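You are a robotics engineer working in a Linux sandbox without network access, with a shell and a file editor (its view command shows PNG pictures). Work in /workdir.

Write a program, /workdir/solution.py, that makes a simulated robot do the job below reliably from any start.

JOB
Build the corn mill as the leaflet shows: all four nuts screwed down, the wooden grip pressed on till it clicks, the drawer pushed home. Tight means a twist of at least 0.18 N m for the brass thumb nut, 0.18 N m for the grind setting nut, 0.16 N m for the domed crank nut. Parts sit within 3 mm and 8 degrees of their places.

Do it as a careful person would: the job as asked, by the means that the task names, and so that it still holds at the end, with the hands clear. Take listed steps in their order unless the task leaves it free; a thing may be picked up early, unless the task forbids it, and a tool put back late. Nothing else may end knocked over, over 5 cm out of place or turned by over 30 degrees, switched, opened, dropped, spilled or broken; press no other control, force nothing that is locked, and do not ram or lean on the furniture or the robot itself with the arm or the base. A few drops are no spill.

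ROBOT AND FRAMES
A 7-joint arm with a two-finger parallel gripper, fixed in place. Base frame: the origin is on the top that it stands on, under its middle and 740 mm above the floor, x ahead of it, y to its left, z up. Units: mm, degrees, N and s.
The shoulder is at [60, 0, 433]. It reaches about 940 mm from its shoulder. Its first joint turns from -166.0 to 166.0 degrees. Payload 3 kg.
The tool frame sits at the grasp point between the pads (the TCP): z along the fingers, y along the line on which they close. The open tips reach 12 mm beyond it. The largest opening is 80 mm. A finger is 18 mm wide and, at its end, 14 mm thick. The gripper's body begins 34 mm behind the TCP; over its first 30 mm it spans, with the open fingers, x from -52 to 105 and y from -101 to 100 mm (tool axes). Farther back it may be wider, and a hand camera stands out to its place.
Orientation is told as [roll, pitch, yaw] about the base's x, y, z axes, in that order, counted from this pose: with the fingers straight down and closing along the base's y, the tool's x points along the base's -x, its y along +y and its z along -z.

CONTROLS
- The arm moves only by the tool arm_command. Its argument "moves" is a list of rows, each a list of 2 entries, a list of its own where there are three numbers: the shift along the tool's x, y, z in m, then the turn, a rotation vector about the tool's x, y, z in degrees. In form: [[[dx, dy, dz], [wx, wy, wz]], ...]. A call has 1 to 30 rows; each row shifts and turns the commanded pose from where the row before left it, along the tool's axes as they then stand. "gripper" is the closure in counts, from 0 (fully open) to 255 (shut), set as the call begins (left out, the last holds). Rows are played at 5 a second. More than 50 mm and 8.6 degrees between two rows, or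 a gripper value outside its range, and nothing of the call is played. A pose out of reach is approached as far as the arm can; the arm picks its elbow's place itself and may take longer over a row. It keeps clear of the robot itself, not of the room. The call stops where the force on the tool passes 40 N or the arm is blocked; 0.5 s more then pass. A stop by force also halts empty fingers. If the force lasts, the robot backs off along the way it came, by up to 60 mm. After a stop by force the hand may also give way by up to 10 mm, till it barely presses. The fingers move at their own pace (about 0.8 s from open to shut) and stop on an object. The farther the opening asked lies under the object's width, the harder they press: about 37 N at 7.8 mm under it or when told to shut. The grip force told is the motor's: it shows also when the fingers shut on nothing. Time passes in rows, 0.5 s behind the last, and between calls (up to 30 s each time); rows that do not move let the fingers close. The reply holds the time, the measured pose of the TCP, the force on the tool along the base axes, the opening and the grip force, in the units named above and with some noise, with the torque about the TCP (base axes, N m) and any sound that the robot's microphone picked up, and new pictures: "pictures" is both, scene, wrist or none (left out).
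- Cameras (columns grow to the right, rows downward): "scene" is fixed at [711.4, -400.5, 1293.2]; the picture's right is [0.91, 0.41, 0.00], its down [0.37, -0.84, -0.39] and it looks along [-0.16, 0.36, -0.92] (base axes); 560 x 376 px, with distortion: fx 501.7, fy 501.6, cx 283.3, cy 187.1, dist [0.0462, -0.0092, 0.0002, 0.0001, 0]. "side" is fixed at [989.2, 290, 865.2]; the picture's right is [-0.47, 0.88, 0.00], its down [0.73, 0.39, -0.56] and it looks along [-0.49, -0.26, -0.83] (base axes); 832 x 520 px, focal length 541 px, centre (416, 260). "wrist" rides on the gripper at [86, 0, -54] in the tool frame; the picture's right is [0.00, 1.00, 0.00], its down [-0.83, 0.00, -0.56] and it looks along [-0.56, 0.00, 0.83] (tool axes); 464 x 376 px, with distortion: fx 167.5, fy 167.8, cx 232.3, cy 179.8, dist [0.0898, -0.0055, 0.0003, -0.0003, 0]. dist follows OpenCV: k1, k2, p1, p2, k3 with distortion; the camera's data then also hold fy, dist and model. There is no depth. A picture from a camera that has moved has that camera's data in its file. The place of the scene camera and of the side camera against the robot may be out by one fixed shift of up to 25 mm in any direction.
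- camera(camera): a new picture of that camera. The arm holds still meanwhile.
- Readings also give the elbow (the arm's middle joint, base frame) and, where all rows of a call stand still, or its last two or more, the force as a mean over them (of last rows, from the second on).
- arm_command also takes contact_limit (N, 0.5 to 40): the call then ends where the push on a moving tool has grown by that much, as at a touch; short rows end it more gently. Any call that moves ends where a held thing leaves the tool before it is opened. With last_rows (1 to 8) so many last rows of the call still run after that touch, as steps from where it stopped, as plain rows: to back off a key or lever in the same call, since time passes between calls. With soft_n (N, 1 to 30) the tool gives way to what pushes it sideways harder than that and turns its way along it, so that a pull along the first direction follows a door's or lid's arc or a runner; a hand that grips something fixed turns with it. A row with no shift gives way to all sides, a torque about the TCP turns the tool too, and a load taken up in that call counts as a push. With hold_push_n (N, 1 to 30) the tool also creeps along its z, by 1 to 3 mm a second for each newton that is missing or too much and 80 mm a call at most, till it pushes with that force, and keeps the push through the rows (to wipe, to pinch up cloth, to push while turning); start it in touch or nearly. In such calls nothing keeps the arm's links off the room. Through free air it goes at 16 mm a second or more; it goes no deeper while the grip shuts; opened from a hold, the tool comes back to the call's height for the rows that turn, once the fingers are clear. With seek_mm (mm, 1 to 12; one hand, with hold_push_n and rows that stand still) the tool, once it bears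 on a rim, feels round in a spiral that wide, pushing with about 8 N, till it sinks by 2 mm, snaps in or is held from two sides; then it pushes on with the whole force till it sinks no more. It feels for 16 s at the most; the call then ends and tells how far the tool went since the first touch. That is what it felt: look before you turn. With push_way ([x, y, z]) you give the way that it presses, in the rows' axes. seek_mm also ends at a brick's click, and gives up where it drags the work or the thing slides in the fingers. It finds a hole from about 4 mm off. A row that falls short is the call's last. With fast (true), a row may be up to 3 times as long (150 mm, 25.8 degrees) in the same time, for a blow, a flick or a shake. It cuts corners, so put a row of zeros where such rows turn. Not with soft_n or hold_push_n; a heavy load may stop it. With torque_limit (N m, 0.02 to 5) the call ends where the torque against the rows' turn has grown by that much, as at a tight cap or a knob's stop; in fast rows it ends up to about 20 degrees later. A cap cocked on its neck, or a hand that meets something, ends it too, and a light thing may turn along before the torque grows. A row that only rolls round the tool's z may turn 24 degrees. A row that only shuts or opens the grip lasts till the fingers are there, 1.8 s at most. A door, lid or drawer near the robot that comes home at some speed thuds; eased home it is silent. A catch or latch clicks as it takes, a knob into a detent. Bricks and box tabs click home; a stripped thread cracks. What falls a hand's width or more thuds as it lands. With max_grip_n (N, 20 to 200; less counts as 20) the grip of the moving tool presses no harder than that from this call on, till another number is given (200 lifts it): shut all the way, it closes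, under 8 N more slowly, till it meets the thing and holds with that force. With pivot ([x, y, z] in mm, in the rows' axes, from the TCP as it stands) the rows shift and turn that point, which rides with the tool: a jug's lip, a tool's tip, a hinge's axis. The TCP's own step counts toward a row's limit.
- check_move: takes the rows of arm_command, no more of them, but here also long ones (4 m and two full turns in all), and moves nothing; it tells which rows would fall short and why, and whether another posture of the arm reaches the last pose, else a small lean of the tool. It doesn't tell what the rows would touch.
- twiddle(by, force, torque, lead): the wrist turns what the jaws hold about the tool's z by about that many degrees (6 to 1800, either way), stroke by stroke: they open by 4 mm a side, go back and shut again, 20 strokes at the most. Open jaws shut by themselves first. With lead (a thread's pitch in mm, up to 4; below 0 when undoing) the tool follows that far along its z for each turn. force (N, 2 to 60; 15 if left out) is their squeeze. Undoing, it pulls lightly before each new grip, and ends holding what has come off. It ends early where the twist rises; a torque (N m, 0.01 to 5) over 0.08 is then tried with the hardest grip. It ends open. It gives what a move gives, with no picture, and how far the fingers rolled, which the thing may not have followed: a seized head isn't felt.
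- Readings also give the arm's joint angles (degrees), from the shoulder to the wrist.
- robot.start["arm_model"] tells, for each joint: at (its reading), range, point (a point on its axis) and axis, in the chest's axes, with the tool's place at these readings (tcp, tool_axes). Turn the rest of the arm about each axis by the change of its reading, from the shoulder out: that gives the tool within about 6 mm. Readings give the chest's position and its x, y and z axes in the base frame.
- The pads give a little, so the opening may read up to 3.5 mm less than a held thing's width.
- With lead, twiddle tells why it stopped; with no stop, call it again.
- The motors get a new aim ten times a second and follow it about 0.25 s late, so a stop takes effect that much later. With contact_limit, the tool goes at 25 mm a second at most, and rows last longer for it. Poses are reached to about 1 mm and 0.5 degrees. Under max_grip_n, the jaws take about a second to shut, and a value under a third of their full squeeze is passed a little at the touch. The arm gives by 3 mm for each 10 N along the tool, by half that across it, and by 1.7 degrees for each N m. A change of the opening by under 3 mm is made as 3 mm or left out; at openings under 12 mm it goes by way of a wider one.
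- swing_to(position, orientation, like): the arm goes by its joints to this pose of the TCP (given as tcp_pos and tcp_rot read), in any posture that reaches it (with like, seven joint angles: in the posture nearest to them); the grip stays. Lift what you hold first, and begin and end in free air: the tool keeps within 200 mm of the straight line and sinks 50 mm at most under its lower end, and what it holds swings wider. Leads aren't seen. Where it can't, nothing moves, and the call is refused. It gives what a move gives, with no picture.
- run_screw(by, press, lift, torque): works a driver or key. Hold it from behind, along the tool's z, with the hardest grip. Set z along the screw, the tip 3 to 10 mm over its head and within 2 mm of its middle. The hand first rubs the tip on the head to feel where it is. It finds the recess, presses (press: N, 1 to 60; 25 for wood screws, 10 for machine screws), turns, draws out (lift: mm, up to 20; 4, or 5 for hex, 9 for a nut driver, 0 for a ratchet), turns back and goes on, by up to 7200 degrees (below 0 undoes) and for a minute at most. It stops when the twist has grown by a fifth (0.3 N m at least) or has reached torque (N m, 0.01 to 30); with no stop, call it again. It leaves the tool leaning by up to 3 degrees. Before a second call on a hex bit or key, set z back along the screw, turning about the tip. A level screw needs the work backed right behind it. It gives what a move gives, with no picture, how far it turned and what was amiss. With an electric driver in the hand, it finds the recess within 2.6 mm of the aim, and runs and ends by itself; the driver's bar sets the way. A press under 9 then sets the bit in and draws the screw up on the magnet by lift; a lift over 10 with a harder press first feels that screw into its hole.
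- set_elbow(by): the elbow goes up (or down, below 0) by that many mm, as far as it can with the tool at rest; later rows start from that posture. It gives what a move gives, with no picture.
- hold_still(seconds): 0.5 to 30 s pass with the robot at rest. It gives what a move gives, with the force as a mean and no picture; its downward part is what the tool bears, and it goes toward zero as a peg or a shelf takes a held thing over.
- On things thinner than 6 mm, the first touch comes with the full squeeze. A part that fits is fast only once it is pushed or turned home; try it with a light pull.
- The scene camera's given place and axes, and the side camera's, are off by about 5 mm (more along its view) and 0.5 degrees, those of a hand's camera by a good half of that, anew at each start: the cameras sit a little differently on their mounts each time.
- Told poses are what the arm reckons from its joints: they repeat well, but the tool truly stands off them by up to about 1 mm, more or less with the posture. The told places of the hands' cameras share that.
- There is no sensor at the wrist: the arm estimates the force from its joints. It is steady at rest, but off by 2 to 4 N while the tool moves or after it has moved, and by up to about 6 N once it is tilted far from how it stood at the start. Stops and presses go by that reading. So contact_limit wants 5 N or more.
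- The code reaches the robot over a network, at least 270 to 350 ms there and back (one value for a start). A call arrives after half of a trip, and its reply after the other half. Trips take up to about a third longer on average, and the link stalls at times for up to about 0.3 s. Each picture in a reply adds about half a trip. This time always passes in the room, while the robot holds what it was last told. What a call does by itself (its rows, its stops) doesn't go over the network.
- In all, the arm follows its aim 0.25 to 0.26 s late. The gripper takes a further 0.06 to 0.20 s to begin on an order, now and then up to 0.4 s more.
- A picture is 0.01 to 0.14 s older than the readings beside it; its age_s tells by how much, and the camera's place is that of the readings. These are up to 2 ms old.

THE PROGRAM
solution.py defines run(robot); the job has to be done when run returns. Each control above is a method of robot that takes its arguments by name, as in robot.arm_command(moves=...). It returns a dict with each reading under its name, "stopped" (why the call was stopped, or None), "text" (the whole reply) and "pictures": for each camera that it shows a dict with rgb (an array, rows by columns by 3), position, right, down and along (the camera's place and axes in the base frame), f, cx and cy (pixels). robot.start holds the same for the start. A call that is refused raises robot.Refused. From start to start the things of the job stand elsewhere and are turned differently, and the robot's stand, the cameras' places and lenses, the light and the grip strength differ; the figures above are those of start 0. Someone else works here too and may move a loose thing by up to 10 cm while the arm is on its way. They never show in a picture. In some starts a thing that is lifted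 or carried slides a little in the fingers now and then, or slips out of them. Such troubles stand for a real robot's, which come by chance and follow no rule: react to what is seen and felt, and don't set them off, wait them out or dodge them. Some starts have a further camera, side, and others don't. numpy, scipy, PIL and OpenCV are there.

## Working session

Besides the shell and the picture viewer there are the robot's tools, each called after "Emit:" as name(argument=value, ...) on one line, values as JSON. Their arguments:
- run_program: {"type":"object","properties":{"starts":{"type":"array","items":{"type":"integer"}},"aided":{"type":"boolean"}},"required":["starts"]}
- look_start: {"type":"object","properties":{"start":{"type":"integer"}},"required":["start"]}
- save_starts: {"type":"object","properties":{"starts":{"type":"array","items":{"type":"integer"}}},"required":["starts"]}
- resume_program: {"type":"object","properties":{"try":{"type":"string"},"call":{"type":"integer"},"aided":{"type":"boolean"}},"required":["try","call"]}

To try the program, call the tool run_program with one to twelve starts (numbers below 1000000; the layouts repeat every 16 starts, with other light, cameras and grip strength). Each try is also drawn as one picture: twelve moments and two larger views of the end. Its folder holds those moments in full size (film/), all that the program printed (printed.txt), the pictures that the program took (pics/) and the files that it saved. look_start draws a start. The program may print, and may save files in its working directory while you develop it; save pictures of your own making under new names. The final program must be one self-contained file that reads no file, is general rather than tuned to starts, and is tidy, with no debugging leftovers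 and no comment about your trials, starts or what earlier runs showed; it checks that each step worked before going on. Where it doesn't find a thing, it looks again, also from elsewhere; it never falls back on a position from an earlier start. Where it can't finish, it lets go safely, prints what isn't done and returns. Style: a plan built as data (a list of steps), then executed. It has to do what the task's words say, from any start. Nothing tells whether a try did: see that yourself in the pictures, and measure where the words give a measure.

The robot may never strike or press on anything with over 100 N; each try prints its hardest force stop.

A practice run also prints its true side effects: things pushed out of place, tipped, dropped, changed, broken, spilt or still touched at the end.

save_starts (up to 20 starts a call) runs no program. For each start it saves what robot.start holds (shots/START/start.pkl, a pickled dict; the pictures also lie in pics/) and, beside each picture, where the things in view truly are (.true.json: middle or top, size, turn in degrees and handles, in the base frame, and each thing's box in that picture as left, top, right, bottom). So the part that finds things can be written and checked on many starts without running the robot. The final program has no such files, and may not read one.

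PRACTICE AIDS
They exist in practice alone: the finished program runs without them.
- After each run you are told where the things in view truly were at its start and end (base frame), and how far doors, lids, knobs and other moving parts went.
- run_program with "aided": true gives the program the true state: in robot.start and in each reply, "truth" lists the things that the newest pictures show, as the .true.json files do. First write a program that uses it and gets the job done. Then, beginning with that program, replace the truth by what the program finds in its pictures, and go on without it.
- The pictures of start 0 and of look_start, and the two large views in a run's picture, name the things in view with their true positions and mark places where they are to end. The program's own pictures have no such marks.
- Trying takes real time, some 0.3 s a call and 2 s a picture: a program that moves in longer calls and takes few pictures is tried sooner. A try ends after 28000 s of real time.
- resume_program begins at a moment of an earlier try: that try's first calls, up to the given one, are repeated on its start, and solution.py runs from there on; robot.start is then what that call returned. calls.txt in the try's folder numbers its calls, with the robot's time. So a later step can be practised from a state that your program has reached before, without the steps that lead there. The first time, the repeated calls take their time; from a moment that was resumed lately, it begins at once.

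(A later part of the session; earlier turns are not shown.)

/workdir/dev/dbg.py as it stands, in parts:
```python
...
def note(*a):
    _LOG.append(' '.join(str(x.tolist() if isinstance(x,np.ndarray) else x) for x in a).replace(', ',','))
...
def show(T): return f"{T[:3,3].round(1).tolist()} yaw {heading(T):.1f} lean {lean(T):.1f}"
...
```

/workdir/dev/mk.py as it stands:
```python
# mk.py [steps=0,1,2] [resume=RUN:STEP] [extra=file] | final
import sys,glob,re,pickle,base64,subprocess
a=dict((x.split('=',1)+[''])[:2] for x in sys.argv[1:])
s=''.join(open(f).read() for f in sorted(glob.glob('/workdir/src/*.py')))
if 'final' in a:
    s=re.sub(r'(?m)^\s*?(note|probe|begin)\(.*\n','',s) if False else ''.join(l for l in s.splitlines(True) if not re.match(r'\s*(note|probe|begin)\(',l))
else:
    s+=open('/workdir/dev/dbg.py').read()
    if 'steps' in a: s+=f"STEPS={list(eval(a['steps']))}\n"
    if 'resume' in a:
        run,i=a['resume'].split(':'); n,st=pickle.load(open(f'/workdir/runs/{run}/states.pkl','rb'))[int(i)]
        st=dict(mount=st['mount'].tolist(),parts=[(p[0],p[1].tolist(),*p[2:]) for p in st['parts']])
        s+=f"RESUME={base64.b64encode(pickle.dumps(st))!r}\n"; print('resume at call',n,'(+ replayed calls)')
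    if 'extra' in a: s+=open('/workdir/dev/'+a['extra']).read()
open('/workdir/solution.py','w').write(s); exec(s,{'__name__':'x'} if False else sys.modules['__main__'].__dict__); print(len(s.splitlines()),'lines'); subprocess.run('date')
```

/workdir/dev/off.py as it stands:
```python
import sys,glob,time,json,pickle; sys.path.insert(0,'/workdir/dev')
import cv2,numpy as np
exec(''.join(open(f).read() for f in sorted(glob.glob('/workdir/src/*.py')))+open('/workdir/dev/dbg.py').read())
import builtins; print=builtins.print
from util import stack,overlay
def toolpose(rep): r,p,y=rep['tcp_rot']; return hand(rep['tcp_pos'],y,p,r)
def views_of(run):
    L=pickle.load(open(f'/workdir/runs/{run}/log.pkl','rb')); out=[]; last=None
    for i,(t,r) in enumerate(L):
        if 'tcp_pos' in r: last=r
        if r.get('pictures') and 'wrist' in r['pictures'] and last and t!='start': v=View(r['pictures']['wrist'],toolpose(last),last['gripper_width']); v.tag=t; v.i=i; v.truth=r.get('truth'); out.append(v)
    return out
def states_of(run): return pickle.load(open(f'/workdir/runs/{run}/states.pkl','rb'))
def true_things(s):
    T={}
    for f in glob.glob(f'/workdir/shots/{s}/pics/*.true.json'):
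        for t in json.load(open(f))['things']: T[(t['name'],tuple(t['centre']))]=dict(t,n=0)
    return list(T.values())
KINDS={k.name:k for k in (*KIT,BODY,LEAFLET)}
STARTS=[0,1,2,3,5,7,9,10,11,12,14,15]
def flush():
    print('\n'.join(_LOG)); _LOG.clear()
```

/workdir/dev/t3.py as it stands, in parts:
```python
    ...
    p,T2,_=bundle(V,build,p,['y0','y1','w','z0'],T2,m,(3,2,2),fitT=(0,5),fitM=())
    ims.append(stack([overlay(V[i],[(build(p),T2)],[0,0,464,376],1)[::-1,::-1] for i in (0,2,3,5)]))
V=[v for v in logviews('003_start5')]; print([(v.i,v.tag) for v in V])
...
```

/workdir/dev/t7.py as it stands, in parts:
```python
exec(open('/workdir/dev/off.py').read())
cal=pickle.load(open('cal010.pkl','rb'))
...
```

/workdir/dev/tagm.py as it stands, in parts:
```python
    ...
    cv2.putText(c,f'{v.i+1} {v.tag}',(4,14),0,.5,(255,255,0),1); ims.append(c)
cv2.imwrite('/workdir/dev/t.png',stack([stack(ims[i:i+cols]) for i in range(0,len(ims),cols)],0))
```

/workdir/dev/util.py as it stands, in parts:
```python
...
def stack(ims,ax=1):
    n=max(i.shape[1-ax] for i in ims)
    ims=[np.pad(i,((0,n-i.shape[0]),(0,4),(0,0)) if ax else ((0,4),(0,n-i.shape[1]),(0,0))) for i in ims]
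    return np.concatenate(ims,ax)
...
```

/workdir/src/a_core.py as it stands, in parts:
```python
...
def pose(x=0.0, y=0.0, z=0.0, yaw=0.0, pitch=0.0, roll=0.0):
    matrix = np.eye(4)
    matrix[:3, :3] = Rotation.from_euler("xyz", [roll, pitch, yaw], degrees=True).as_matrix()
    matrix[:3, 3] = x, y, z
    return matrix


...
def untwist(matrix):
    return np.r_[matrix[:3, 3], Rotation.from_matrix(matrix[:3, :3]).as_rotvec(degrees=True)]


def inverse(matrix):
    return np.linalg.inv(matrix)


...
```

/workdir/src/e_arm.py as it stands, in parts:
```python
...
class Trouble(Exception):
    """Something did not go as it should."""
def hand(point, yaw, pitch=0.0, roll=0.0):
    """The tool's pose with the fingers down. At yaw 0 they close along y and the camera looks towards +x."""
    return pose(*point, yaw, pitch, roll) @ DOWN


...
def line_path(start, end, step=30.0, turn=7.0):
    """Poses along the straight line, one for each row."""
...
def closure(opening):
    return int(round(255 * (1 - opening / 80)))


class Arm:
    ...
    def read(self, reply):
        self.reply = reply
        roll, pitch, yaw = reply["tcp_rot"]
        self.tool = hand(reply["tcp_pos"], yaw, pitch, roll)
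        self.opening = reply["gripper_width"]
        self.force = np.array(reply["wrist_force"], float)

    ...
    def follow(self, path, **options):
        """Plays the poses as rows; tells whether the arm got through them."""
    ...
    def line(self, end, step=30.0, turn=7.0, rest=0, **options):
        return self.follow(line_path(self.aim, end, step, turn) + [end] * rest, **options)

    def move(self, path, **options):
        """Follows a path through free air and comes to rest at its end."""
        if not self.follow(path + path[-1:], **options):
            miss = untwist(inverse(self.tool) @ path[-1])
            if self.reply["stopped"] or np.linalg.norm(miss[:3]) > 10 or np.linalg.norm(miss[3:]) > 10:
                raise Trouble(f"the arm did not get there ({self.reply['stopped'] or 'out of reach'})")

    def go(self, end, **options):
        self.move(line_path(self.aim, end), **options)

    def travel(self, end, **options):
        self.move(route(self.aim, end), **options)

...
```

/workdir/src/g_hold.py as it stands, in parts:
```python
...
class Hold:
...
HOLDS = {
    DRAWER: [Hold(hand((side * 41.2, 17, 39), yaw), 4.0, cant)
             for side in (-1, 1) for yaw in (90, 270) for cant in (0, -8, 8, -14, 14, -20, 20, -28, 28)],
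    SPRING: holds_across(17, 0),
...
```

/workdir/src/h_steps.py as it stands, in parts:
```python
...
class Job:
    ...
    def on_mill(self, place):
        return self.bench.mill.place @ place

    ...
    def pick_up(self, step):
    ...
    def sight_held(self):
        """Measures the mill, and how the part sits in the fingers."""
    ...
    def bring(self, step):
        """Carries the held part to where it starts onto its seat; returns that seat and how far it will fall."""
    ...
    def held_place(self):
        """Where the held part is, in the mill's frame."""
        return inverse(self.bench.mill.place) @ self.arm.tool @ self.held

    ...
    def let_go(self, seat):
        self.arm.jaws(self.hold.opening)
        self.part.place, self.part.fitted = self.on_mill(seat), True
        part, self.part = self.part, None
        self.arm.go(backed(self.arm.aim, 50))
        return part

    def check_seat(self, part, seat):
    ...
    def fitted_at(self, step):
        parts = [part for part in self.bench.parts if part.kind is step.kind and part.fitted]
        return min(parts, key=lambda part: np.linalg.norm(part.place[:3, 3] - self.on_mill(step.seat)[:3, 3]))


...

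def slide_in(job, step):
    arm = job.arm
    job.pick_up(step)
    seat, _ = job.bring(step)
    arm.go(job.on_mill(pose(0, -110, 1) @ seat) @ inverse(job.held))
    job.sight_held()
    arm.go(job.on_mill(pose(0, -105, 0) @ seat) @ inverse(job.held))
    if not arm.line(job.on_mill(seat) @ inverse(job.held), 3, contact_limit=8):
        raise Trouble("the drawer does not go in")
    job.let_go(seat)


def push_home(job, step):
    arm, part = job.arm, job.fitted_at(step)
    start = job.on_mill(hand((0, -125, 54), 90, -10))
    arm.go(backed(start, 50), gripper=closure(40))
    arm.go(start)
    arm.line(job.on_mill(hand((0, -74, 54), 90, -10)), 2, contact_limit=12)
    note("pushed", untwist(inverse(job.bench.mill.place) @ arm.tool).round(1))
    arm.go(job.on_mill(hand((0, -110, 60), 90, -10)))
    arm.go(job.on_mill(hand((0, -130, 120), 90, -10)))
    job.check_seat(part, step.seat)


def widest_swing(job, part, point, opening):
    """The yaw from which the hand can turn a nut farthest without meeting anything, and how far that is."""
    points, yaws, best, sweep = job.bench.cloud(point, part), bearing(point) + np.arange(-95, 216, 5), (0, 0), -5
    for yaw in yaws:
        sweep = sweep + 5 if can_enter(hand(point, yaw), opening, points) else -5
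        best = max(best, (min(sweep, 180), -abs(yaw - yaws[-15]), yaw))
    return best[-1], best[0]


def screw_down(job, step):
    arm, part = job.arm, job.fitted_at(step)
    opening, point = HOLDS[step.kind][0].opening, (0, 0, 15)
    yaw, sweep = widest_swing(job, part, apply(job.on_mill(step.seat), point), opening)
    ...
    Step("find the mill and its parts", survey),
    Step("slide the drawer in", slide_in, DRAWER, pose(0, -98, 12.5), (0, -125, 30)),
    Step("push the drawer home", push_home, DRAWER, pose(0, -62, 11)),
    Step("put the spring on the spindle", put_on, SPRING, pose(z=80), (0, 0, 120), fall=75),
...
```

Emit:
run_program(starts=[0,1,2,5,12,15], aided=true)

```text
start 0: the program ran to its end; ended at 75 s after 34 calls; force stops 0; side effects: mill drawer is still touched; picture: runs/012_start0/film.png
truly, at the start (base frame, mm): corn mill body middle [528.0, -86.0, 96.0], turned -165.0 degrees; meal drawer middle [835.0, 38.0, 31.0], turned -177.0 degrees; burr spring middle [332.0, -8.0, 16.0], turned -176.0 degrees; ring burr middle [709.0, 55.0, 20.0], turned -177.0 degrees; cone burr middle [341.0, -122.0, 35.0], turned -176.0 degrees; mill hopper middle [787.0, -96.0, 35.0], turned -177.0 degrees; mill crank middle [254.0, 51.0, 32.0], turned -176.0 degrees; brass thumb nut middle [262.0, -13.0, 16.0], turned -176.0 degrees; brass thumb nut middle [193.0, -19.0, 16.0], turned -176.0 degrees; grind setting nut middle [271.0, -118.0, 16.0], turned -176.0 degrees; domed crank nut middle [713.0, -15.0, 19.0], turned -177.0 degrees; wooden crank grip middle [201.0, -123.0, 27.0], turned -176.0 degrees
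truly, at the end (base frame, mm): corn mill body middle [528.0, -86.0, 96.0], turned -165.0 degrees; meal drawer middle [490.0, 61.0, 33.0], turned -165.0 degrees; burr spring middle [332.0, -8.0, 16.0], turned -176.0 degrees; ring burr middle [709.0, 55.0, 20.0], turned -177.0 degrees; cone burr middle [341.0, -122.0, 35.0], turned -176.0 degrees; mill hopper middle [787.0, -96.0, 35.0], turned -177.0 degrees; mill crank middle [254.0, 51.0, 32.0], turned -176.0 degrees; brass thumb nut middle [262.0, -13.0, 16.0], turned -176.0 degrees; brass thumb nut middle [193.0, -19.0, 16.0], turned -176.0 degrees; grind setting nut middle [271.0, -118.0, 16.0], turned -176.0 degrees; domed crank nut middle [713.0, -15.0, 19.0], turned -177.0 degrees; wooden crank grip middle [201.0, -123.0, 27.0], turned -176.0 degrees; mill crank board middle [265.0, -48.0, 9.0], turned -176.0 degrees; mill hopper board middle [784.0, -26.0, 7.0], turned -177.0 degrees; corn mill leaflet middle [580.0, -315.0, 133.0], turned 180.0 degrees
! slide the drawer in Trouble('the drawer does not go in')

start 1: the program ran to its end; ended at 80 s after 34 calls; force stops 0; side effects: mill drawer is still touched; picture: runs/012_start1/film.png
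truly, at the start (base frame, mm): corn mill body middle [603.0, -89.0, 96.0], turned -169.0 degrees; meal drawer middle [919.0, 18.0, 31.0], turned -180.0 degrees; burr spring middle [415.0, 3.0, 16.0], turned -179.0 degrees; ring burr middle [794.0, 40.0, 20.0], turned -180.0 degrees; cone burr middle [418.0, -111.0, 35.0], turned -179.0 degrees; mill hopper middle [864.0, -114.0, 35.0], turned -180.0 degrees; mill crank middle [340.0, 67.0, 32.0], turned -179.0 degrees; brass thumb nut middle [345.0, 2.0, 16.0], turned -179.0 degrees; brass thumb nut middle [275.0, 0.0, 16.0], turned -179.0 degrees; grind setting nut middle [348.0, -103.0, 16.0], turned -179.0 degrees; domed crank nut middle [794.0, -30.0, 19.0], turned -180.0 degrees; wooden crank grip middle [278.0, -105.0, 27.0], turned -179.0 degrees; corn mill leaflet middle [567.0, -315.0, 133.0], turned -178.0 degrees; green hose middle [127.0, -303.0, 12.0]; green hose plug middle [142.0, -165.0, 16.0], turned -75.0 degrees; green hose plug middle [104.0, -166.0, 16.0], turned -98.0 degrees
truly, at the end (base frame, mm): corn mill body middle [603.0, -89.0, 96.0], turned -169.0 degrees; meal drawer middle [587.0, -2.0, 35.0], turned -169.0 degrees; burr spring middle [415.0, 3.0, 16.0], turned -179.0 degrees; ring burr middle [794.0, 40.0, 20.0], turned -180.0 degrees; cone burr middle [418.0, -111.0, 35.0], turned -179.0 degrees; mill hopper middle [864.0, -114.0, 35.0], turned -180.0 degrees; mill crank middle [340.0, 67.0, 32.0], turned -179.0 degrees; brass thumb nut middle [345.0, 2.0, 16.0], turned -179.0 degrees; brass thumb nut middle [275.0, 0.0, 16.0], turned -179.0 degrees; grind setting nut middle [348.0, -103.0, 16.0], turned -179.0 degrees; domed crank nut middle [794.0, -30.0, 19.0], turned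 -180.0 degrees; wooden crank grip middle [278.0, -105.0, 27.0], turned -179.0 degrees; mill crank board middle [346.0, -33.0, 9.0], turned -179.0 degrees; corn mill leaflet middle [567.0, -315.0, 133.0], turned -178.0 degrees; mill hopper board middle [864.0, -44.0, 7.0], turned -180.0 degrees; green hose plug middle [142.0, -165.0, 16.0], turned -75.0 degrees
! slide the drawer in Trouble('the drawer does not go in')

start 2: the program ran to its end; ended at 86 s after 38 calls; force stops 1, the hardest at 40 N; side effects: none; picture: runs/012_start2/film.png
truly, at the start (base frame, mm): corn mill body middle [223.0, -488.0, 96.0], turned 138.0 degrees; meal drawer middle [539.0, -621.0, 31.0], turned 141.0 degrees; burr spring middle [191.0, -274.0, 16.0], turned 133.0 degrees; ring burr middle [457.0, -524.0, 20.0], turned 141.0 degrees; cone burr middle [107.0, -352.0, 35.0], turned 133.0 degrees; mill hopper middle [413.0, -689.0, 35.0], turned 141.0 degrees; mill crank middle [188.0, -175.0, 32.0], turned 133.0 degrees; brass thumb nut middle [143.0, -222.0, 16.0], turned 133.0 degrees; brass thumb nut middle [95.0, -171.0, 16.0], turned 133.0 degrees; grind setting nut middle [66.0, -294.0, 16.0], turned 133.0 degrees; domed crank nut middle [412.0, -579.0, 19.0], turned 141.0 degrees; wooden crank grip middle [19.0, -243.0, 27.0], turned 133.0 degrees; mill crank board middle [118.0, -246.0, 9.0], turned 133.0 degrees; corn mill leaflet middle [88.0, -655.0, 133.0], turned 133.0 degrees
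truly, at the end (base frame, mm): corn mill body middle [237.0, -490.0, 96.0], turned 136.0 degrees; meal drawer middle [273.0, -454.0, 35.0], turned 136.0 degrees; burr spring middle [191.0, -274.0, 16.0], turned 133.0 degrees; ring burr middle [457.0, -524.0, 20.0], turned 141.0 degrees; cone burr middle [107.0, -352.0, 35.0], turned 133.0 degrees; mill hopper middle [413.0, -689.0, 35.0], turned 141.0 degrees; mill crank middle [188.0, -175.0, 32.0], turned 133.0 degrees; brass thumb nut middle [143.0, -222.0, 16.0], turned 133.0 degrees; brass thumb nut middle [95.0, -171.0, 16.0], turned 133.0 degrees; grind setting nut middle [66.0, -294.0, 16.0], turned 133.0 degrees; domed crank nut middle [412.0, -579.0, 19.0], turned 141.0 degrees; wooden crank grip middle [19.0, -243.0, 27.0], turned 133.0 degrees; mill crank board middle [118.0, -246.0, 9.0], turned 133.0 degrees; corn mill leaflet middle [88.0, -655.0, 133.0], turned 133.0 degrees; mill hopper board middle [457.0, -635.0, 7.0], turned 141.0 degrees; green hose plug middle [-108.0, -176.0, 16.0], turned -123.0 degrees
! push the drawer home Trouble('the arm did not get there (stopped in row 6: the force on the tool passed its limit at 40 N (the readings are from after the stop); the comma

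start 5: the program ran to its end; ended at 86 s after 38 calls; force stops 1, the hardest at 40 N; side effects: mill body is still touched; picture: runs/012_start5/film.png
truly, at the start (base frame, mm): corn mill body middle [574.0, -125.0, 96.0], turned -177.0 degrees; meal drawer middle [907.0, 13.0, 31.0], turned -177.0 degrees; burr spring middle [412.0, -17.0, 16.0], turned 180.0 degrees; ring burr middle [781.0, 30.0, 20.0], turned -177.0 degrees; cone burr middle [412.0, -132.0, 35.0], turned 180.0 degrees; mill hopper middle [859.0, -121.0, 35.0], turned -177.0 degrees; mill crank middle [339.0, 49.0, 32.0], turned 180.0 degrees; brass thumb nut middle [342.0, -16.0, 16.0], turned 180.0 degrees; brass thumb nut middle [272.0, -16.0, 16.0], turned 180.0 degrees; grind setting nut middle [342.0, -121.0, 16.0], turned 180.0 degrees; domed crank nut middle [785.0, -40.0, 19.0], turned -177.0 degrees; wooden crank grip middle [272.0, -121.0, 27.0], turned 180.0 degrees; mill crank board middle [342.0, -51.0, 9.0], turned 180.0 degrees; corn mill leaflet middle [549.0, -349.0, 133.0], turned 180.0 degrees
truly, at the end (base frame, mm): corn mill body middle [580.0, -121.0, 96.0], turned -178.0 degrees; meal drawer middle [579.0, -72.0, 35.0], turned -178.0 degrees; burr spring middle [412.0, -17.0, 16.0], turned 180.0 degrees; ring burr middle [781.0, 30.0, 20.0], turned -177.0 degrees; cone burr middle [412.0, -132.0, 35.0], turned 180.0 degrees; mill hopper middle [859.0, -121.0, 35.0], turned -177.0 degrees; mill crank middle [339.0, 49.0, 32.0], turned 180.0 degrees; brass thumb nut middle [342.0, -16.0, 16.0], turned 180.0 degrees; brass thumb nut middle [272.0, -16.0, 16.0], turned 180.0 degrees; grind setting nut middle [342.0, -121.0, 16.0],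 turned 180.0 degrees; domed crank nut middle [785.0, -40.0, 19.0], turned -177.0 degrees; wooden crank grip middle [272.0, -121.0, 27.0], turned 180.0 degrees; mill crank board middle [342.0, -51.0, 9.0], turned 180.0 degrees; corn mill leaflet middle [549.0, -349.0, 133.0], turned 180.0 degrees; mill hopper board middle [856.0, -51.0, 7.0], turned -177.0 degrees; green hose plug middle [136.0, -169.0, 16.0], turned -75.0 degrees
! push the drawer home Trouble('the arm did not get there (stopped in row 5: the force on the tool passed its limit at 40 N (the readings are from after the stop); the comma

start 12: the program ran to its end; ended at 72 s after 34 calls; force stops 0; side effects: mill drawer is still touched; picture: runs/012_start12/film.png
truly, at the start (base frame, mm): corn mill body middle [262.0, -520.0, 96.0], turned 147.0 degrees; meal drawer middle [552.0, -688.0, 31.0], turned 131.0 degrees; burr spring middle [205.0, -327.0, 16.0], turned 132.0 degrees; ring burr middle [488.0, -578.0, 20.0], turned 131.0 degrees; cone burr middle [119.0, -403.0, 35.0], turned 132.0 degrees; mill hopper middle [417.0, -733.0, 35.0], turned 131.0 degrees; mill crank middle [205.0, -229.0, 32.0], turned 132.0 degrees; brass thumb nut middle [158.0, -274.0, 16.0], turned 132.0 degrees; brass thumb nut middle [112.0, -222.0, 16.0], turned 132.0 degrees; grind setting nut middle [80.0, -344.0, 16.0], turned 132.0 degrees; domed crank nut middle [435.0, -624.0, 19.0], turned 131.0 degrees; wooden crank grip middle [33.0, -292.0, 27.0], turned 132.0 degrees; green hose middle [-215.0, -304.0, 12.0]; corn mill leaflet middle [112.0, -713.0, 133.0], turned 127.0 degrees
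truly, at the end (base frame, mm): corn mill body middle [262.0, -520.0, 96.0], turned 147.0 degrees; meal drawer middle [346.0, -393.0, 34.0], turned 147.0 degrees; burr spring middle [205.0, -327.0, 16.0], turned 132.0 degrees; ring burr middle [488.0, -578.0, 20.0], turned 131.0 degrees; cone burr middle [119.0, -403.0, 35.0], turned 132.0 degrees; mill hopper middle [417.0, -733.0, 35.0], turned 131.0 degrees; mill crank middle [205.0, -229.0, 32.0], turned 132.0 degrees; brass thumb nut middle [158.0, -274.0, 16.0], turned 132.0 degrees; brass thumb nut middle [112.0, -222.0, 16.0], turned 132.0 degrees; grind setting nut middle [80.0, -344.0, 16.0], turned 132.0 degrees; domed crank nut middle [435.0, -624.0, 19.0], turned 131.0 degrees; wooden crank grip middle [33.0, -292.0, 27.0], turned 132.0 degrees; mill crank board middle [132.0, -298.0, 9.0], turned 132.0 degrees; mill hopper board middle [470.0, -687.0, 7.0], turned 131.0 degrees; corn mill leaflet middle [112.0, -713.0, 133.0], turned 127.0 degrees; green hose plug middle [-100.0, -226.0, 16.0], turned -124.0 degrees
! slide the drawer in Trouble('the drawer does not go in')

start 15: the program ran to its end; ended at 71 s after 34 calls; force stops 0; side effects: mill drawer is still touched; picture: runs/012_start15/film.png
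truly, at the start (base frame, mm): corn mill body middle [574.0, -208.0, 96.0], turned -175.0 degrees; meal drawer middle [896.0, -93.0, 31.0], turned 177.0 degrees; burr spring middle [395.0, -69.0, 16.0], turned 176.0 degrees; ring burr middle [772.0, -63.0, 20.0], turned 177.0 degrees; cone burr middle [387.0, -184.0, 35.0], turned 176.0 degrees; mill hopper middle [834.0, -221.0, 35.0], turned 177.0 degrees; mill crank middle [326.0, 0.0, 32.0], turned 176.0 degrees; brass thumb nut middle [325.0, -65.0, 16.0], turned 176.0 degrees; brass thumb nut middle [255.0, -60.0, 16.0], turned 176.0 degrees; grind setting nut middle [318.0, -170.0, 16.0], turned 176.0 degrees; domed crank nut middle [768.0, -133.0, 19.0], turned 177.0 degrees; wooden crank grip middle [248.0, -165.0, 27.0], turned 176.0 degrees; mill crank board middle [323.0, -100.0, 9.0], turned 176.0 degrees
truly, at the end (base frame, mm): corn mill body middle [574.0, -208.0, 96.0], turned -175.0 degrees; meal drawer middle [561.0, -56.0, 34.0], turned -175.0 degrees; burr spring middle [395.0, -69.0, 16.0], turned 176.0 degrees; ring burr middle [772.0, -63.0, 20.0], turned 177.0 degrees; cone burr middle [387.0, -184.0, 35.0], turned 176.0 degrees; mill hopper middle [834.0, -221.0, 35.0], turned 177.0 degrees; mill crank middle [326.0, 0.0, 32.0], turned 176.0 degrees; brass thumb nut middle [325.0, -65.0, 16.0], turned 176.0 degrees; brass thumb nut middle [255.0, -60.0, 16.0], turned 176.0 degrees; grind setting nut middle [318.0, -170.0, 16.0], turned 176.0 degrees; domed crank nut middle [768.0, -133.0, 19.0], turned 177.0 degrees; wooden crank grip middle [248.0, -165.0, 27.0], turned 176.0 degrees; mill crank board middle [323.0, -100.0, 9.0], turned 176.0 degrees; mill hopper board middle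 [837.0, -151.0, 7.0], turned 177.0 degrees; corn mill leaflet middle [547.0, -421.0, 133.0], turned 179.0 degrees
! slide the drawer in Trouble('the drawer does not go in')
```

```bash
cd /workdir/runs && sed -n '/== 1/,$p' 012_start0/log.txt | cut -c1-220; for s in 1 2 5 12 15; do echo "--- $s"; grep -E "^(hold|sight|held|in hand|bring|pushed)" 012_start$s/log.txt | cut -c1-200; done; sed -n '/^in hand/,$p' 012_start5/log.txt | cut -c1-220 | tail -32 | head -22
```

```text
== 1 slide the drawer in cpu14
#19 check_move 
     > every row is in reach
hold 17 10 [735.0,5.0,47.0,88.0,0.0,0.0] 0
#20 arm22 gripper=0 t52 p[792.6,62.7,115.8] r[-0.1,0.0,92.6] F[0.2,0.9,-0.2] M0.07 w80.0 g0.1 j7 -71 ez508
#21 camera camera=wrist
sight drawer 0.62 0.47 [0.3,-0.6,0.0,0.0,0.0,0.1] TRUE[0.3,0.1,0.0] y0
#22 arm2 gripper=201 t54 p[792.0,62.5,91.5] r[0.0,0.0,92.6] F[-0.5,-0.1,-1.7] M-0.17 w17.6 g0.0 j7 -71 ez492
#23 arm13 contact_limit=8 t58 p[792.5,62.9,45.6] r[0.0,0.0,92.6] F[-1.7,-0.7,-0.1] M0.03 w17.6 g0.1 j7 -72 ez457
#24 arm1 gripper=255 t60 p[792.6,62.9,45.8] r[0.0,0.0,92.7] F[-1.3,-0.3,0.0] M0.13 w4.8 g36.8 j7 -72 ez457
held [0.0,-0.5,1.2,0.0,0.0,0.1]
#25 camera camera=wrist
#26 arm9  t63 p[792.4,62.8,116.2] r[0.1,-0.1,92.6] F[0.8,1.2,-1.3] M-0.11 w4.8 g36.8 j7 -71 ez507
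#27 check_move 
     > every row is in reach
bring 3 0.0 [410.0,-3.0,50.0,108.0,0.0,0.0]
#28 arm20  t68 p[436.9,98.2,78.4] r[0.0,-0.1,104.2] F[-1.2,0.0,-1.4] M0.08 w4.8 g36.7 j7 -36 ez656
#29 camera camera=wrist
sight mill 0.0 [0.0,0.0,0.0,0.0,0.0,0.0] TRUE[0.3,-0.3,0.0] y1
in hand 0.52 [-1.2,0.2,0.4,-0.1,-0.1,-0.8] TRUE[0.7,-0.2,0.4] y-0 TRUE[-0.5,-0.3,-0.0] y1
#30 arm3  t70 p[440.3,83.1,48.9] r[0.1,0.2,105.3] F[-0.8,-0.9,-0.7] M0.03 w4.8 g36.4 j7 -33 ez632
#31 camera camera=wrist
sight mill 0.0 [0.0,0.0,0.0,0.0,0.0,0.0] TRUE[0.3,-0.3,0.0] y1
in hand 0.6 [0.9,0.4,0.1,-0.1,-0.1,0.0] TRUE[-0.1,0.1,-0.3] y0 TRUE[0.6,0.8,-0.4] y0
#32 arm2  t72 p[441.7,78.8,48.1] r[0.1,0.2,105.3] F[-0.7,-0.2,-0.7] M-0.02 w4.8 g36.3 j7 -33 ez632
#33 arm30 contact_limit=8 t74 p[442.8,76.2,48.2] r[0.1,0.1,105.1] F[0.0,1.3,-1.3] M0.0 w4.8 g37.0 j7 -34 ez632
     > stopped in row 3: the force on the tool changed by as much as was asked; the commanded pose now lies on the row's line,as far along as the tool got
Traceback (most recent call last):
  File "solution.py",line 1206,in run
    try: _run(s)
         ~~~~^^^
  File "solution.py",line 1146,in run
    step.action(job,step)
    ~~~~~~~~~~~^^^^^^^^^^^
  File "solution.py",line 1047,in slide_in
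    raise Trouble("the drawer does not go in")
<run_path>.Trouble: the drawer does not go in

#34 camera camera=wrist
--- 1
hold 17 29 [819.0,3.0,47.0,87.0,-1.0,-20.0] 20
sight drawer 0.55 0.5 [1.0,0.8,0.0,0.0,0.0,-0.1] TRUE[0.7,0.6,0.0] y-0
held [0.0,-1.1,-1.4,0.2,-0.2,0.1]
bring 2 0.0 [488.0,-3.0,53.0,104.0,0.0,-0.0]
sight mill 0.0 [0.0,0.0,0.0,0.0,0.0,-0.0] TRUE[0.1,-0.7,0.0] y-0
in hand 0.52 [0.2,-0.9,1.0,-1.7,-0.1,-0.1] TRUE[-0.8,1.8,-1.5] y0 tilt1 TRUE[-0.4,1.0,-2.4] y0 tilt1
sight mill 0.76 [-0.3,-0.7,0.0,0.0,0.0,0.0] TRUE[-0.1,-1.4,0.0] y-0
in hand 0.55 [-0.2,-0.3,-0.3,0.1,-0.2,-0.4] TRUE[-0.4,0.8,-0.8] y0 tilt1 TRUE[-0.6,0.5,-0.5] y0 tilt1
--- 2
hold 17 10 [739.0,-51.0,47.0,101.0,0.0,0.0] 0
sight drawer 0.71 0.56 [1.6,0.1,0.0,0.0,0.0,0.2] TRUE[1.5,0.2,0.0] y0
held [0.0,-0.3,0.7,0.1,0.2,0.2]
bring 3 0.0 [443.0,-66.0,51.0,114.0,0.0,0.0]
sight mill 0.0 [-0.0,0.0,0.0,0.0,0.0,-0.0] TRUE[0.5,-0.7,0.0] y-0
in hand 0.54 [-0.9,0.7,0.4,-0.3,0.0,-0.5] TRUE[0.4,-1.1,-1.0] y-0 TRUE[0.2,-0.0,-1.3] y0
sight mill 0.0 [-0.0,0.0,0.0,0.0,0.0,-0.0] TRUE[0.5,-0.7,0.0] y-0
in hand 0.62 [0.8,0.1,-0.8,-0.0,-0.3,0.1] TRUE[0.7,1.5,-1.1] y1 tilt1 TRUE[1.3,1.0,-0.3] y1 tilt1
--- 5
hold 17 23 [808.0,3.0,47.0,90.0,0.0,-14.0] 14
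sight drawer 0.61 0.54 [1.8,-1.2,0.0,0.0,0.0,-0.2] TRUE[-0.4,-1.1,0.0] y0
held [0.0,-0.5,-0.6,0.1,-0.0,0.3]
bring 2 0.0 [472.0,-6.0,52.0,99.0,0.0,0.0]
sight mill 0.0 [0.0,0.0,0.0,0.0,0.0,0.0] TRUE[-0.3,-0.3,0.0] y0
in hand 0.52 [-0.3,-0.0,0.8,-1.2,0.3,-0.7] TRUE[1.1,-1.7,-1.3] y-1 tilt1 TRUE[0.8,-1.8,-2.0] y0 tilt1
sight mill 0.0 [0.0,0.0,0.0,0.0,0.0,0.0] TRUE[-0.3,-0.3,0.0] y0
in hand 0.54 [-0.1,0.3,-0.1,0.3,-0.2,-0.1] TRUE[0.2,-0.8,-1.2] y1 TRUE[0.1,-0.5,-1.0] y1
--- 12
hold 17 23 [804.0,-53.0,47.0,93.0,1.0,-14.0] 14
sight drawer 0.65 0.55 [0.8,-0.4,0.0,0.0,0.0,-0.1] TRUE[0.2,1.1,0.0] y1
held [0.0,-0.4,0.6,0.0,0.3,0.0]
bring 2 0.0 [482.0,-64.0,51.0,121.0,-0.0,0.0]
sight mill 0.0 [0.0,0.0,0.0,0.0,0.0,0.0] TRUE[-0.3,0.0,0.0] y0
in hand 0.6 [-0.1,0.2,0.9,-1.0,-0.4,-0.7] TRUE[-0.1,0.6,-0.5] y0 tilt1 TRUE[-0.1,0.8,-1.4] y1 tilt1
sight mill 0.0 [0.0,0.0,0.0,0.0,0.0,0.0] TRUE[-0.3,0.0,0.0] y0
in hand 0.58 [-0.1,0.4,0.2,-0.1,-0.1,-0.0] TRUE[-0.2,1.2,0.1] y1 TRUE[-0.1,1.5,-0.0] y1
--- 15
hold 17 23 [799.0,-4.0,47.0,92.0,0.0,-14.0] 14
sight drawer 0.53 0.43 [0.4,0.6,0.0,0.0,0.0,0.0] TRUE[0.5,-0.4,0.0] y-0
held [0.0,0.6,-0.1,0.2,0.1,-0.0]
bring 2 0.0 [485.0,-16.0,52.0,111.0,0.0,0.0]
sight mill 0.0 [0.0,0.0,0.0,0.0,0.0,-0.0] TRUE[0.2,-0.5,0.0] y-0
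in hand 0.55 [-0.5,0.6,1.1,-1.0,-0.2,-0.1] TRUE[0.0,-0.1,-1.2] y0 tilt1 TRUE[-0.6,0.5,-2.3] y0 tilt1
sight mill 0.0 [0.0,0.0,0.0,0.0,0.0,-0.0] TRUE[0.2,-0.5,0.0] y-0
in hand 0.5 [0.3,-0.3,0.1,-0.1,-0.0,-0.0] TRUE[-0.9,0.8,0.2] y0 TRUE[-0.7,0.6,0.1] y0
in hand 0.52 [-0.3,-0.0,0.8,-1.2,0.3,-0.7] TRUE[1.1,-1.7,-1.3] y-1 tilt1 TRUE[0.8,-1.8,-2.0] y0 tilt1
#30 arm3  t70 p[524.9,59.2,52.3] r[0.0,0.9,92.9] F[-3.6,0.2,-2.2] M0.24 w4.9 g23.2 j7 -53 ez627
#31 camera camera=wrist
sight mill 0.0 [0.0,0.0,0.0,0.0,0.0,0.0] TRUE[-0.3,-0.3,0.0] y0
in hand 0.54 [-0.1,0.3,-0.1,0.3,-0.2,-0.1] TRUE[0.2,-0.8,-1.2] y1 TRUE[0.1,-0.5,-1.0] y1
#32 arm2  t72 p[524.9,54.4,51.3] r[0.0,0.9,92.9] F[-3.1,-0.7,-3.3] M0.06 w4.9 g22.9 j7 -53 ez626
#33 arm30 contact_limit=8 t79 p[528.5,-34.7,52.3] r[0.1,1.0,92.9] F[-7.1,-0.3,-1.6] M0.13 w4.9 g22.6 j7 -64 ez626
#34 arm5 contact_limit=8 t80 p[529.5,-49.6,53.0] r[0.1,1.0,92.9] F[-5.5,-0.1,-3.4] M0.21 w4.9 g23.4 j7 -66 ez626
#35 arm1 gripper=201 t82 p[531.2,-50.6,53.0] r[0.1,1.0,92.9] F[-2.7,-0.1,-2.3] M0.03 w16.8 g0.0 j7 -66 ez626
#36 arm3  t83 p[530.6,-49.7,103.3] r[0.1,1.0,92.9] F[-3.3,-0.1,-1.8] M0.05 w16.8 g0.0 j7 -70 ez662
== 2 push the drawer home cpu15
#37 arm27 gripper=128 t85 p[529.8,-48.3,104.3] r[0.4,1.5,112.1] F[-1.9,-0.1,-2.4] M0.19 w39.7 g0.1 j7 -85 ez661
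     > stopped in row 5: the force on the tool passed its limit at 40 N (the readings are from after the stop); the commanded pose is now the measured one
Traceback (most recent call last):
  File "solution.py",line 1206,in run
    try: _run(s)
         ~~~~^^^
  File "solution.py",line 1146,in run
    step.action(job,step)
    ~~~~~~~~~~~^^^^^^^^^^^
  File "solution.py",line 1054,in push_home
    arm.go(backed(start,50),gripper=closure(40))
```

```bash
cd /workdir/dev && cat > lv.py <<'EOF'
# lv.py run:calls[,calls] ...  [box=x0,y0,x1,y1] [sc=1] [cols=4]  -> t.png ; calls may be 'all' or a tag prefix
exec(open('/workdir/dev/off.py').read())
o=dict(x.split('=') for x in sys.argv[1:] if '=' in x); box=list(map(int,o.get('box','0,0,464,376').split(','))); sc=float(o.get('sc',1)); cols=int(o.get('cols',4)); ims=[]
for a in sys.argv[1:]:
    if '=' in a: continue
    run,sel=a.split(':'); sel=sel.split(','); V=views_of(run)
    for v in V:
        if 'all' in sel or str(v.i) in sel or any(t in v.tag for t in sel if not t.lstrip('-').isdigit()) or any(t.startswith('-') and v is V[int(t)] for t in sel):
            c=cv2.resize(v.rgb[box[1]:box[3],box[0]:box[2],::-1][::-1,::-1],None,fx=sc,fy=sc,interpolation=cv2.INTER_CUBIC); c=(255*(c/255.)**.75).astype(np.uint8).copy()
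            cv2.putText(c,f'{run[4:]} #{v.i}',(4,14),0,.5,(255,255,0),1); ims.append(c)
cv2.imwrite('/workdir/dev/t.png',stack([stack(ims[i:i+cols]) for i in range(0,len(ims),cols)],0))
EOF
python3 lv.py 012_start0:drawer 012_start5:-1,-2,-3
```

```text
(no output)
```

View /workdir/dev/t.png

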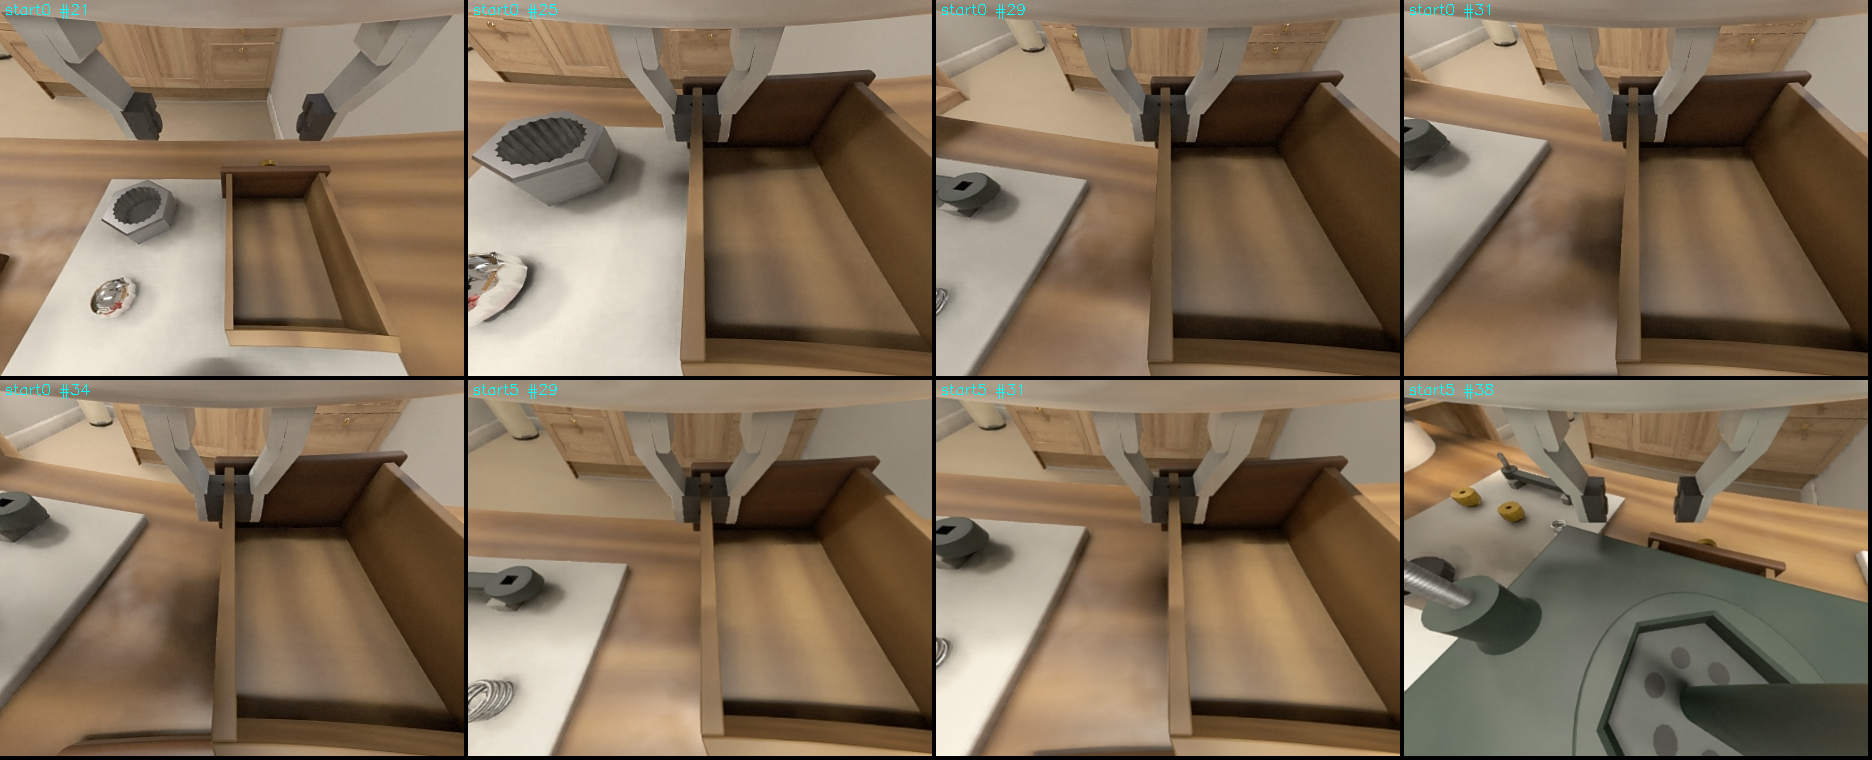

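```bash
cd /workdir
python3 - <<'EOF'
p='src/g_hold.py'; s=open(p).read()
s=s.replace('''Hold(hand((side * 41.2, 17, 39), yaw), 4.0, cant)
             for side in (-1, 1) for yaw in (90, 270) for cant in''','''Hold(hand((side * 41.2, 20, 39), 90), 4.5, cant)
             for side in (-1, 1) for cant in''')
open(p,'w').write(s)
p='src/h_steps.py'; s=open(p).read()
old=s[s.index("def slide_in"):s.index("def widest_swing")]
s=s.replace(old,'''def slide_in(job, step):
    """Sets the drawer's back end down on the mill's foot, and slides it in till the foot carries it."""
    arm = job.arm

    def tool_for(y, z, dip=0.0):
        return job.on_mill(pose(0, y, z, roll=-dip)) @ inverse(job.held)

    job.pick_up(step)
    job.bring(step)
    arm.go(tool_for(-192, 22))
    job.sight_held()
    arm.move(line_path(arm.aim, tool_for(-190, 14.5, 1.7), 3))
    way = line_path(arm.aim, tool_for(-160, 14.5, 1.5), 2) + line_path(tool_for(-160, 14.5, 1.5), tool_for(-115, 13), 3)
    arm.follow(way, contact_limit=10)
    note("slid", show(job.held_place()))
    if job.held_place()[1, 3] < -126:
        raise Trouble("the drawer does not go in")
    job.let_go(pose(0, job.held_place()[1, 3], step.seat[2, 3]))


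def push_home(job, step):
    """Pushes on the drawer's front, with a finger on each side of its knob."""
    arm, part = job.arm, job.fitted_at(step)

    def tool_at(y, z=54):
        return job.on_mill(hand((0, y, z), 90, -10))

    arm.travel(tool_at(-160, 110), gripper=closure(40))
    arm.go(tool_at(-160))
    arm.line(tool_at(-76), 3, contact_limit=12)
    note("pushed", untwist(inverse(job.bench.mill.place) @ arm.tool).round(1))
    arm.move(line_path(arm.aim, tool_at(-115)) + line_path(tool_at(-115), tool_at(-130, 110)))
    job.check_seat(part, step.seat)


''')
s=s.replace("pose(0, -98, 12.5), (0, -125, 30)","pose(0, -115, 12), (0, -100, 50)").replace("pose(0, -62, 11)","pose(0, -62, 12)")
open(p,'w').write(s)
EOF
python3 dev/mk.py steps='[0,1,2,3,4,5,6]'
```

```text
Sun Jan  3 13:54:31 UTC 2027
1223 lines
```

Emit:
run_program(starts=[0,1,2,15], aided=true)

```text
start 0: the program ran to its end; ended at 114 s after 48 calls; force stops 0; side effects: mill crown is still touched; picture: runs/013_start0/film.png
truly, at the start (base frame, mm): corn mill body middle [528.0, -86.0, 96.0], turned -165.0 degrees; meal drawer middle [835.0, 38.0, 31.0], turned -177.0 degrees; burr spring middle [332.0, -8.0, 16.0], turned -176.0 degrees; ring burr middle [709.0, 55.0, 20.0], turned -177.0 degrees; cone burr middle [341.0, -122.0, 35.0], turned -176.0 degrees; mill hopper middle [787.0, -96.0, 35.0], turned -177.0 degrees; mill crank middle [254.0, 51.0, 32.0], turned -176.0 degrees; brass thumb nut middle [262.0, -13.0, 16.0], turned -176.0 degrees; brass thumb nut middle [193.0, -19.0, 16.0], turned -176.0 degrees; grind setting nut middle [271.0, -118.0, 16.0], turned -176.0 degrees; domed crank nut middle [713.0, -15.0, 19.0], turned -177.0 degrees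; wooden crank grip middle [201.0, -123.0, 27.0], turned -176.0 degrees
truly, at the end (base frame, mm): corn mill body middle [528.0, -86.0, 96.0], turned -165.0 degrees; meal drawer middle [525.0, -70.0, 35.0], turned -165.0 degrees; burr spring middle [332.0, -8.0, 16.0], turned -176.0 degrees; ring burr middle [709.0, 55.0, 20.0], turned -177.0 degrees; cone burr middle [341.0, -122.0, 35.0], turned -176.0 degrees; mill hopper middle [787.0, -96.0, 35.0], turned -177.0 degrees; mill crank middle [254.0, 51.0, 32.0], turned -176.0 degrees; brass thumb nut middle [262.0, -13.0, 16.0], turned -176.0 degrees; brass thumb nut middle [193.0, -19.0, 16.0], turned -176.0 degrees; grind setting nut middle [271.0, -118.0, 16.0], turned -176.0 degrees; domed crank nut middle [713.0, -14.0, 19.0], turned -176.0 degrees; wooden crank grip middle [201.0, -123.0, 27.0], turned -176.0 degrees; mill hopper board middle [784.0, -26.0, 7.0], turned -177.0 degrees; black hose plug middle [1011.0, -116.0, 16.0], turned -122.0 degrees; corn mill leaflet middle [580.0, -315.0, 133.0], turned 180.0 degrees; black hose plug middle [1049.0, -113.0, 16.0], turned -49.0 degrees
! put the spring on the spindle Trouble('the jaws did not get hold of the spring')

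start 1: the program ran to its end; ended at 144 s after 62 calls; force stops 0; side effects: none; picture: runs/013_start1/film.png
truly, at the start (base frame, mm): corn mill body middle [603.0, -89.0, 96.0], turned -169.0 degrees; meal drawer middle [919.0, 18.0, 31.0], turned -180.0 degrees; burr spring middle [415.0, 3.0, 16.0], turned -179.0 degrees; ring burr middle [794.0, 40.0, 20.0], turned -180.0 degrees; cone burr middle [418.0, -111.0, 35.0], turned -179.0 degrees; mill hopper middle [864.0, -114.0, 35.0], turned -180.0 degrees; mill crank middle [340.0, 67.0, 32.0], turned -179.0 degrees; brass thumb nut middle [345.0, 2.0, 16.0], turned -179.0 degrees; brass thumb nut middle [275.0, 0.0, 16.0], turned -179.0 degrees; grind setting nut middle [348.0, -103.0, 16.0], turned -179.0 degrees; domed crank nut middle [794.0, -30.0, 19.0], turned -180.0 degrees; wooden crank grip middle [278.0, -105.0, 27.0], turned -179.0 degrees; corn mill leaflet middle [567.0, -315.0, 133.0], turned -178.0 degrees; green hose middle [127.0, -303.0, 12.0]; green hose plug middle [142.0, -165.0, 16.0], turned -75.0 degrees; green hose plug middle [104.0, -166.0, 16.0], turned -98.0 degrees
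truly, at the end (base frame, mm): corn mill body middle [603.0, -89.0, 96.0], turned -169.0 degrees; meal drawer middle [600.0, -73.0, 35.0], turned -169.0 degrees; burr spring middle [603.0, -93.0, 88.0], turned -167.0 degrees; ring burr middle [794.0, 40.0, 20.0], turned -180.0 degrees; cone burr middle [418.0, -111.0, 35.0], turned -179.0 degrees; mill hopper middle [864.0, -114.0, 35.0], turned -180.0 degrees; mill crank middle [340.0, 67.0, 32.0], turned -179.0 degrees; brass thumb nut middle [345.0, 2.0, 16.0], turned -179.0 degrees; brass thumb nut middle [275.0, 0.0, 16.0], turned -179.0 degrees; grind setting nut middle [348.0, -103.0, 16.0], turned -179.0 degrees; domed crank nut middle [794.0, -30.0, 19.0], turned -180.0 degrees; wooden crank grip middle [278.0, -105.0, 27.0], turned -179.0 degrees; mill hopper board middle [864.0, -44.0, 7.0], turned -180.0 degrees; black hose plug middle [1087.0, -140.0, 16.0], turned -125.0 degrees; black hose plug middle [1125.0, -139.0, 16.0], turned -52.0 degrees; yellow hose plug middle [1163.0, -138.0, 16.0], turned -102.0 degrees
! put the ring burr in its socket Trouble('the ring burr is no longer where it was')

start 2: the program ran to its end; ended at 148 s after 64 calls; force stops 0; side effects: none; picture: runs/013_start2/film.png
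truly, at the start (base frame, mm): corn mill body middle [223.0, -488.0, 96.0], turned 138.0 degrees; meal drawer middle [539.0, -621.0, 31.0], turned 141.0 degrees; burr spring middle [191.0, -274.0, 16.0], turned 133.0 degrees; ring burr middle [457.0, -524.0, 20.0], turned 141.0 degrees; cone burr middle [107.0, -352.0, 35.0], turned 133.0 degrees; mill hopper middle [413.0, -689.0, 35.0], turned 141.0 degrees; mill crank middle [188.0, -175.0, 32.0], turned 133.0 degrees; brass thumb nut middle [143.0, -222.0, 16.0], turned 133.0 degrees; brass thumb nut middle [95.0, -171.0, 16.0], turned 133.0 degrees; grind setting nut middle [66.0, -294.0, 16.0], turned 133.0 degrees; domed crank nut middle [412.0, -579.0, 19.0], turned 141.0 degrees; wooden crank grip middle [19.0, -243.0, 27.0], turned 133.0 degrees; mill crank board middle [118.0, -246.0, 9.0], turned 133.0 degrees; corn mill leaflet middle [88.0, -655.0, 133.0], turned 133.0 degrees
truly, at the end (base frame, mm): corn mill body middle [223.0, -488.0, 96.0], turned 138.0 degrees; meal drawer middle [233.0, -475.0, 35.0], turned 138.0 degrees; burr spring middle [219.0, -492.0, 88.0], turned 117.0 degrees; ring burr middle [510.0, -596.0, 20.0], turned 135.0 degrees; cone burr middle [107.0, -352.0, 35.0], turned 133.0 degrees; mill hopper middle [413.0, -689.0, 35.0], turned 141.0 degrees; mill crank middle [188.0, -175.0, 32.0], turned 133.0 degrees; brass thumb nut middle [143.0, -222.0, 16.0], turned 133.0 degrees; brass thumb nut middle [95.0, -171.0, 16.0], turned 133.0 degrees; grind setting nut middle [66.0, -294.0, 16.0], turned 133.0 degrees; domed crank nut middle [412.0, -579.0, 19.0], turned 141.0 degrees; wooden crank grip middle [19.0, -243.0, 27.0], turned 133.0 degrees; mill hopper board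 middle [457.0, -635.0, 7.0], turned 141.0 degrees; corn mill leaflet middle [88.0, -655.0, 133.0], turned 133.0 degrees; mill crank board middle [118.0, -246.0, 9.0], turned 133.0 degrees; black hose plug middle [534.0, -871.0, 16.0], turned -174.0 degrees
! put the ring burr in its socket Trouble('the ring burr is no longer where it was')

start 15: the program ran to its end; ended at 263 s after 115 calls; force stops 0; side effects: none; picture: runs/013_start15/film.png
truly, at the start (base frame, mm): corn mill body middle [574.0, -208.0, 96.0], turned -175.0 degrees; meal drawer middle [896.0, -93.0, 31.0], turned 177.0 degrees; burr spring middle [395.0, -69.0, 16.0], turned 176.0 degrees; ring burr middle [772.0, -63.0, 20.0], turned 177.0 degrees; cone burr middle [387.0, -184.0, 35.0], turned 176.0 degrees; mill hopper middle [834.0, -221.0, 35.0], turned 177.0 degrees; mill crank middle [326.0, 0.0, 32.0], turned 176.0 degrees; brass thumb nut middle [325.0, -65.0, 16.0], turned 176.0 degrees; brass thumb nut middle [255.0, -60.0, 16.0], turned 176.0 degrees; grind setting nut middle [318.0, -170.0, 16.0], turned 176.0 degrees; domed crank nut middle [768.0, -133.0, 19.0], turned 177.0 degrees; wooden crank grip middle [248.0, -165.0, 27.0], turned 176.0 degrees; mill crank board middle [323.0, -100.0, 9.0], turned 176.0 degrees
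truly, at the end (base frame, mm): corn mill body middle [574.0, -208.0, 96.0], turned -175.0 degrees; meal drawer middle [572.0, -192.0, 35.0], turned -175.0 degrees; burr spring middle [574.0, -212.0, 88.0], turned -170.0 degrees; ring burr middle [574.0, -213.0, 92.0], turned 124.0 degrees; cone burr middle [574.0, -213.0, 123.0], turned 179.0 degrees; mill hopper middle [574.0, -212.0, 125.0], turned -175.0 degrees; mill crank middle [326.0, 0.0, 32.0], turned 176.0 degrees; brass thumb nut middle [325.0, -65.0, 16.0], turned 176.0 degrees; brass thumb nut middle [255.0, -60.0, 16.0], turned 176.0 degrees; grind setting nut middle [318.0, -170.0, 16.0], turned 176.0 degrees; domed crank nut middle [768.0, -133.0, 19.0], turned 177.0 degrees; wooden crank grip middle [248.0, -165.0, 27.0], turned 176.0 degrees; corn mill leaflet middle [547.0, -421.0, 133.0], turned 179.0 degrees; mill crank board middle [323.0, -100.0, 9.0], turned 176.0 degrees; mill hopper board middle [838.0, -151.0, 7.0], turned 177.0 degrees
```

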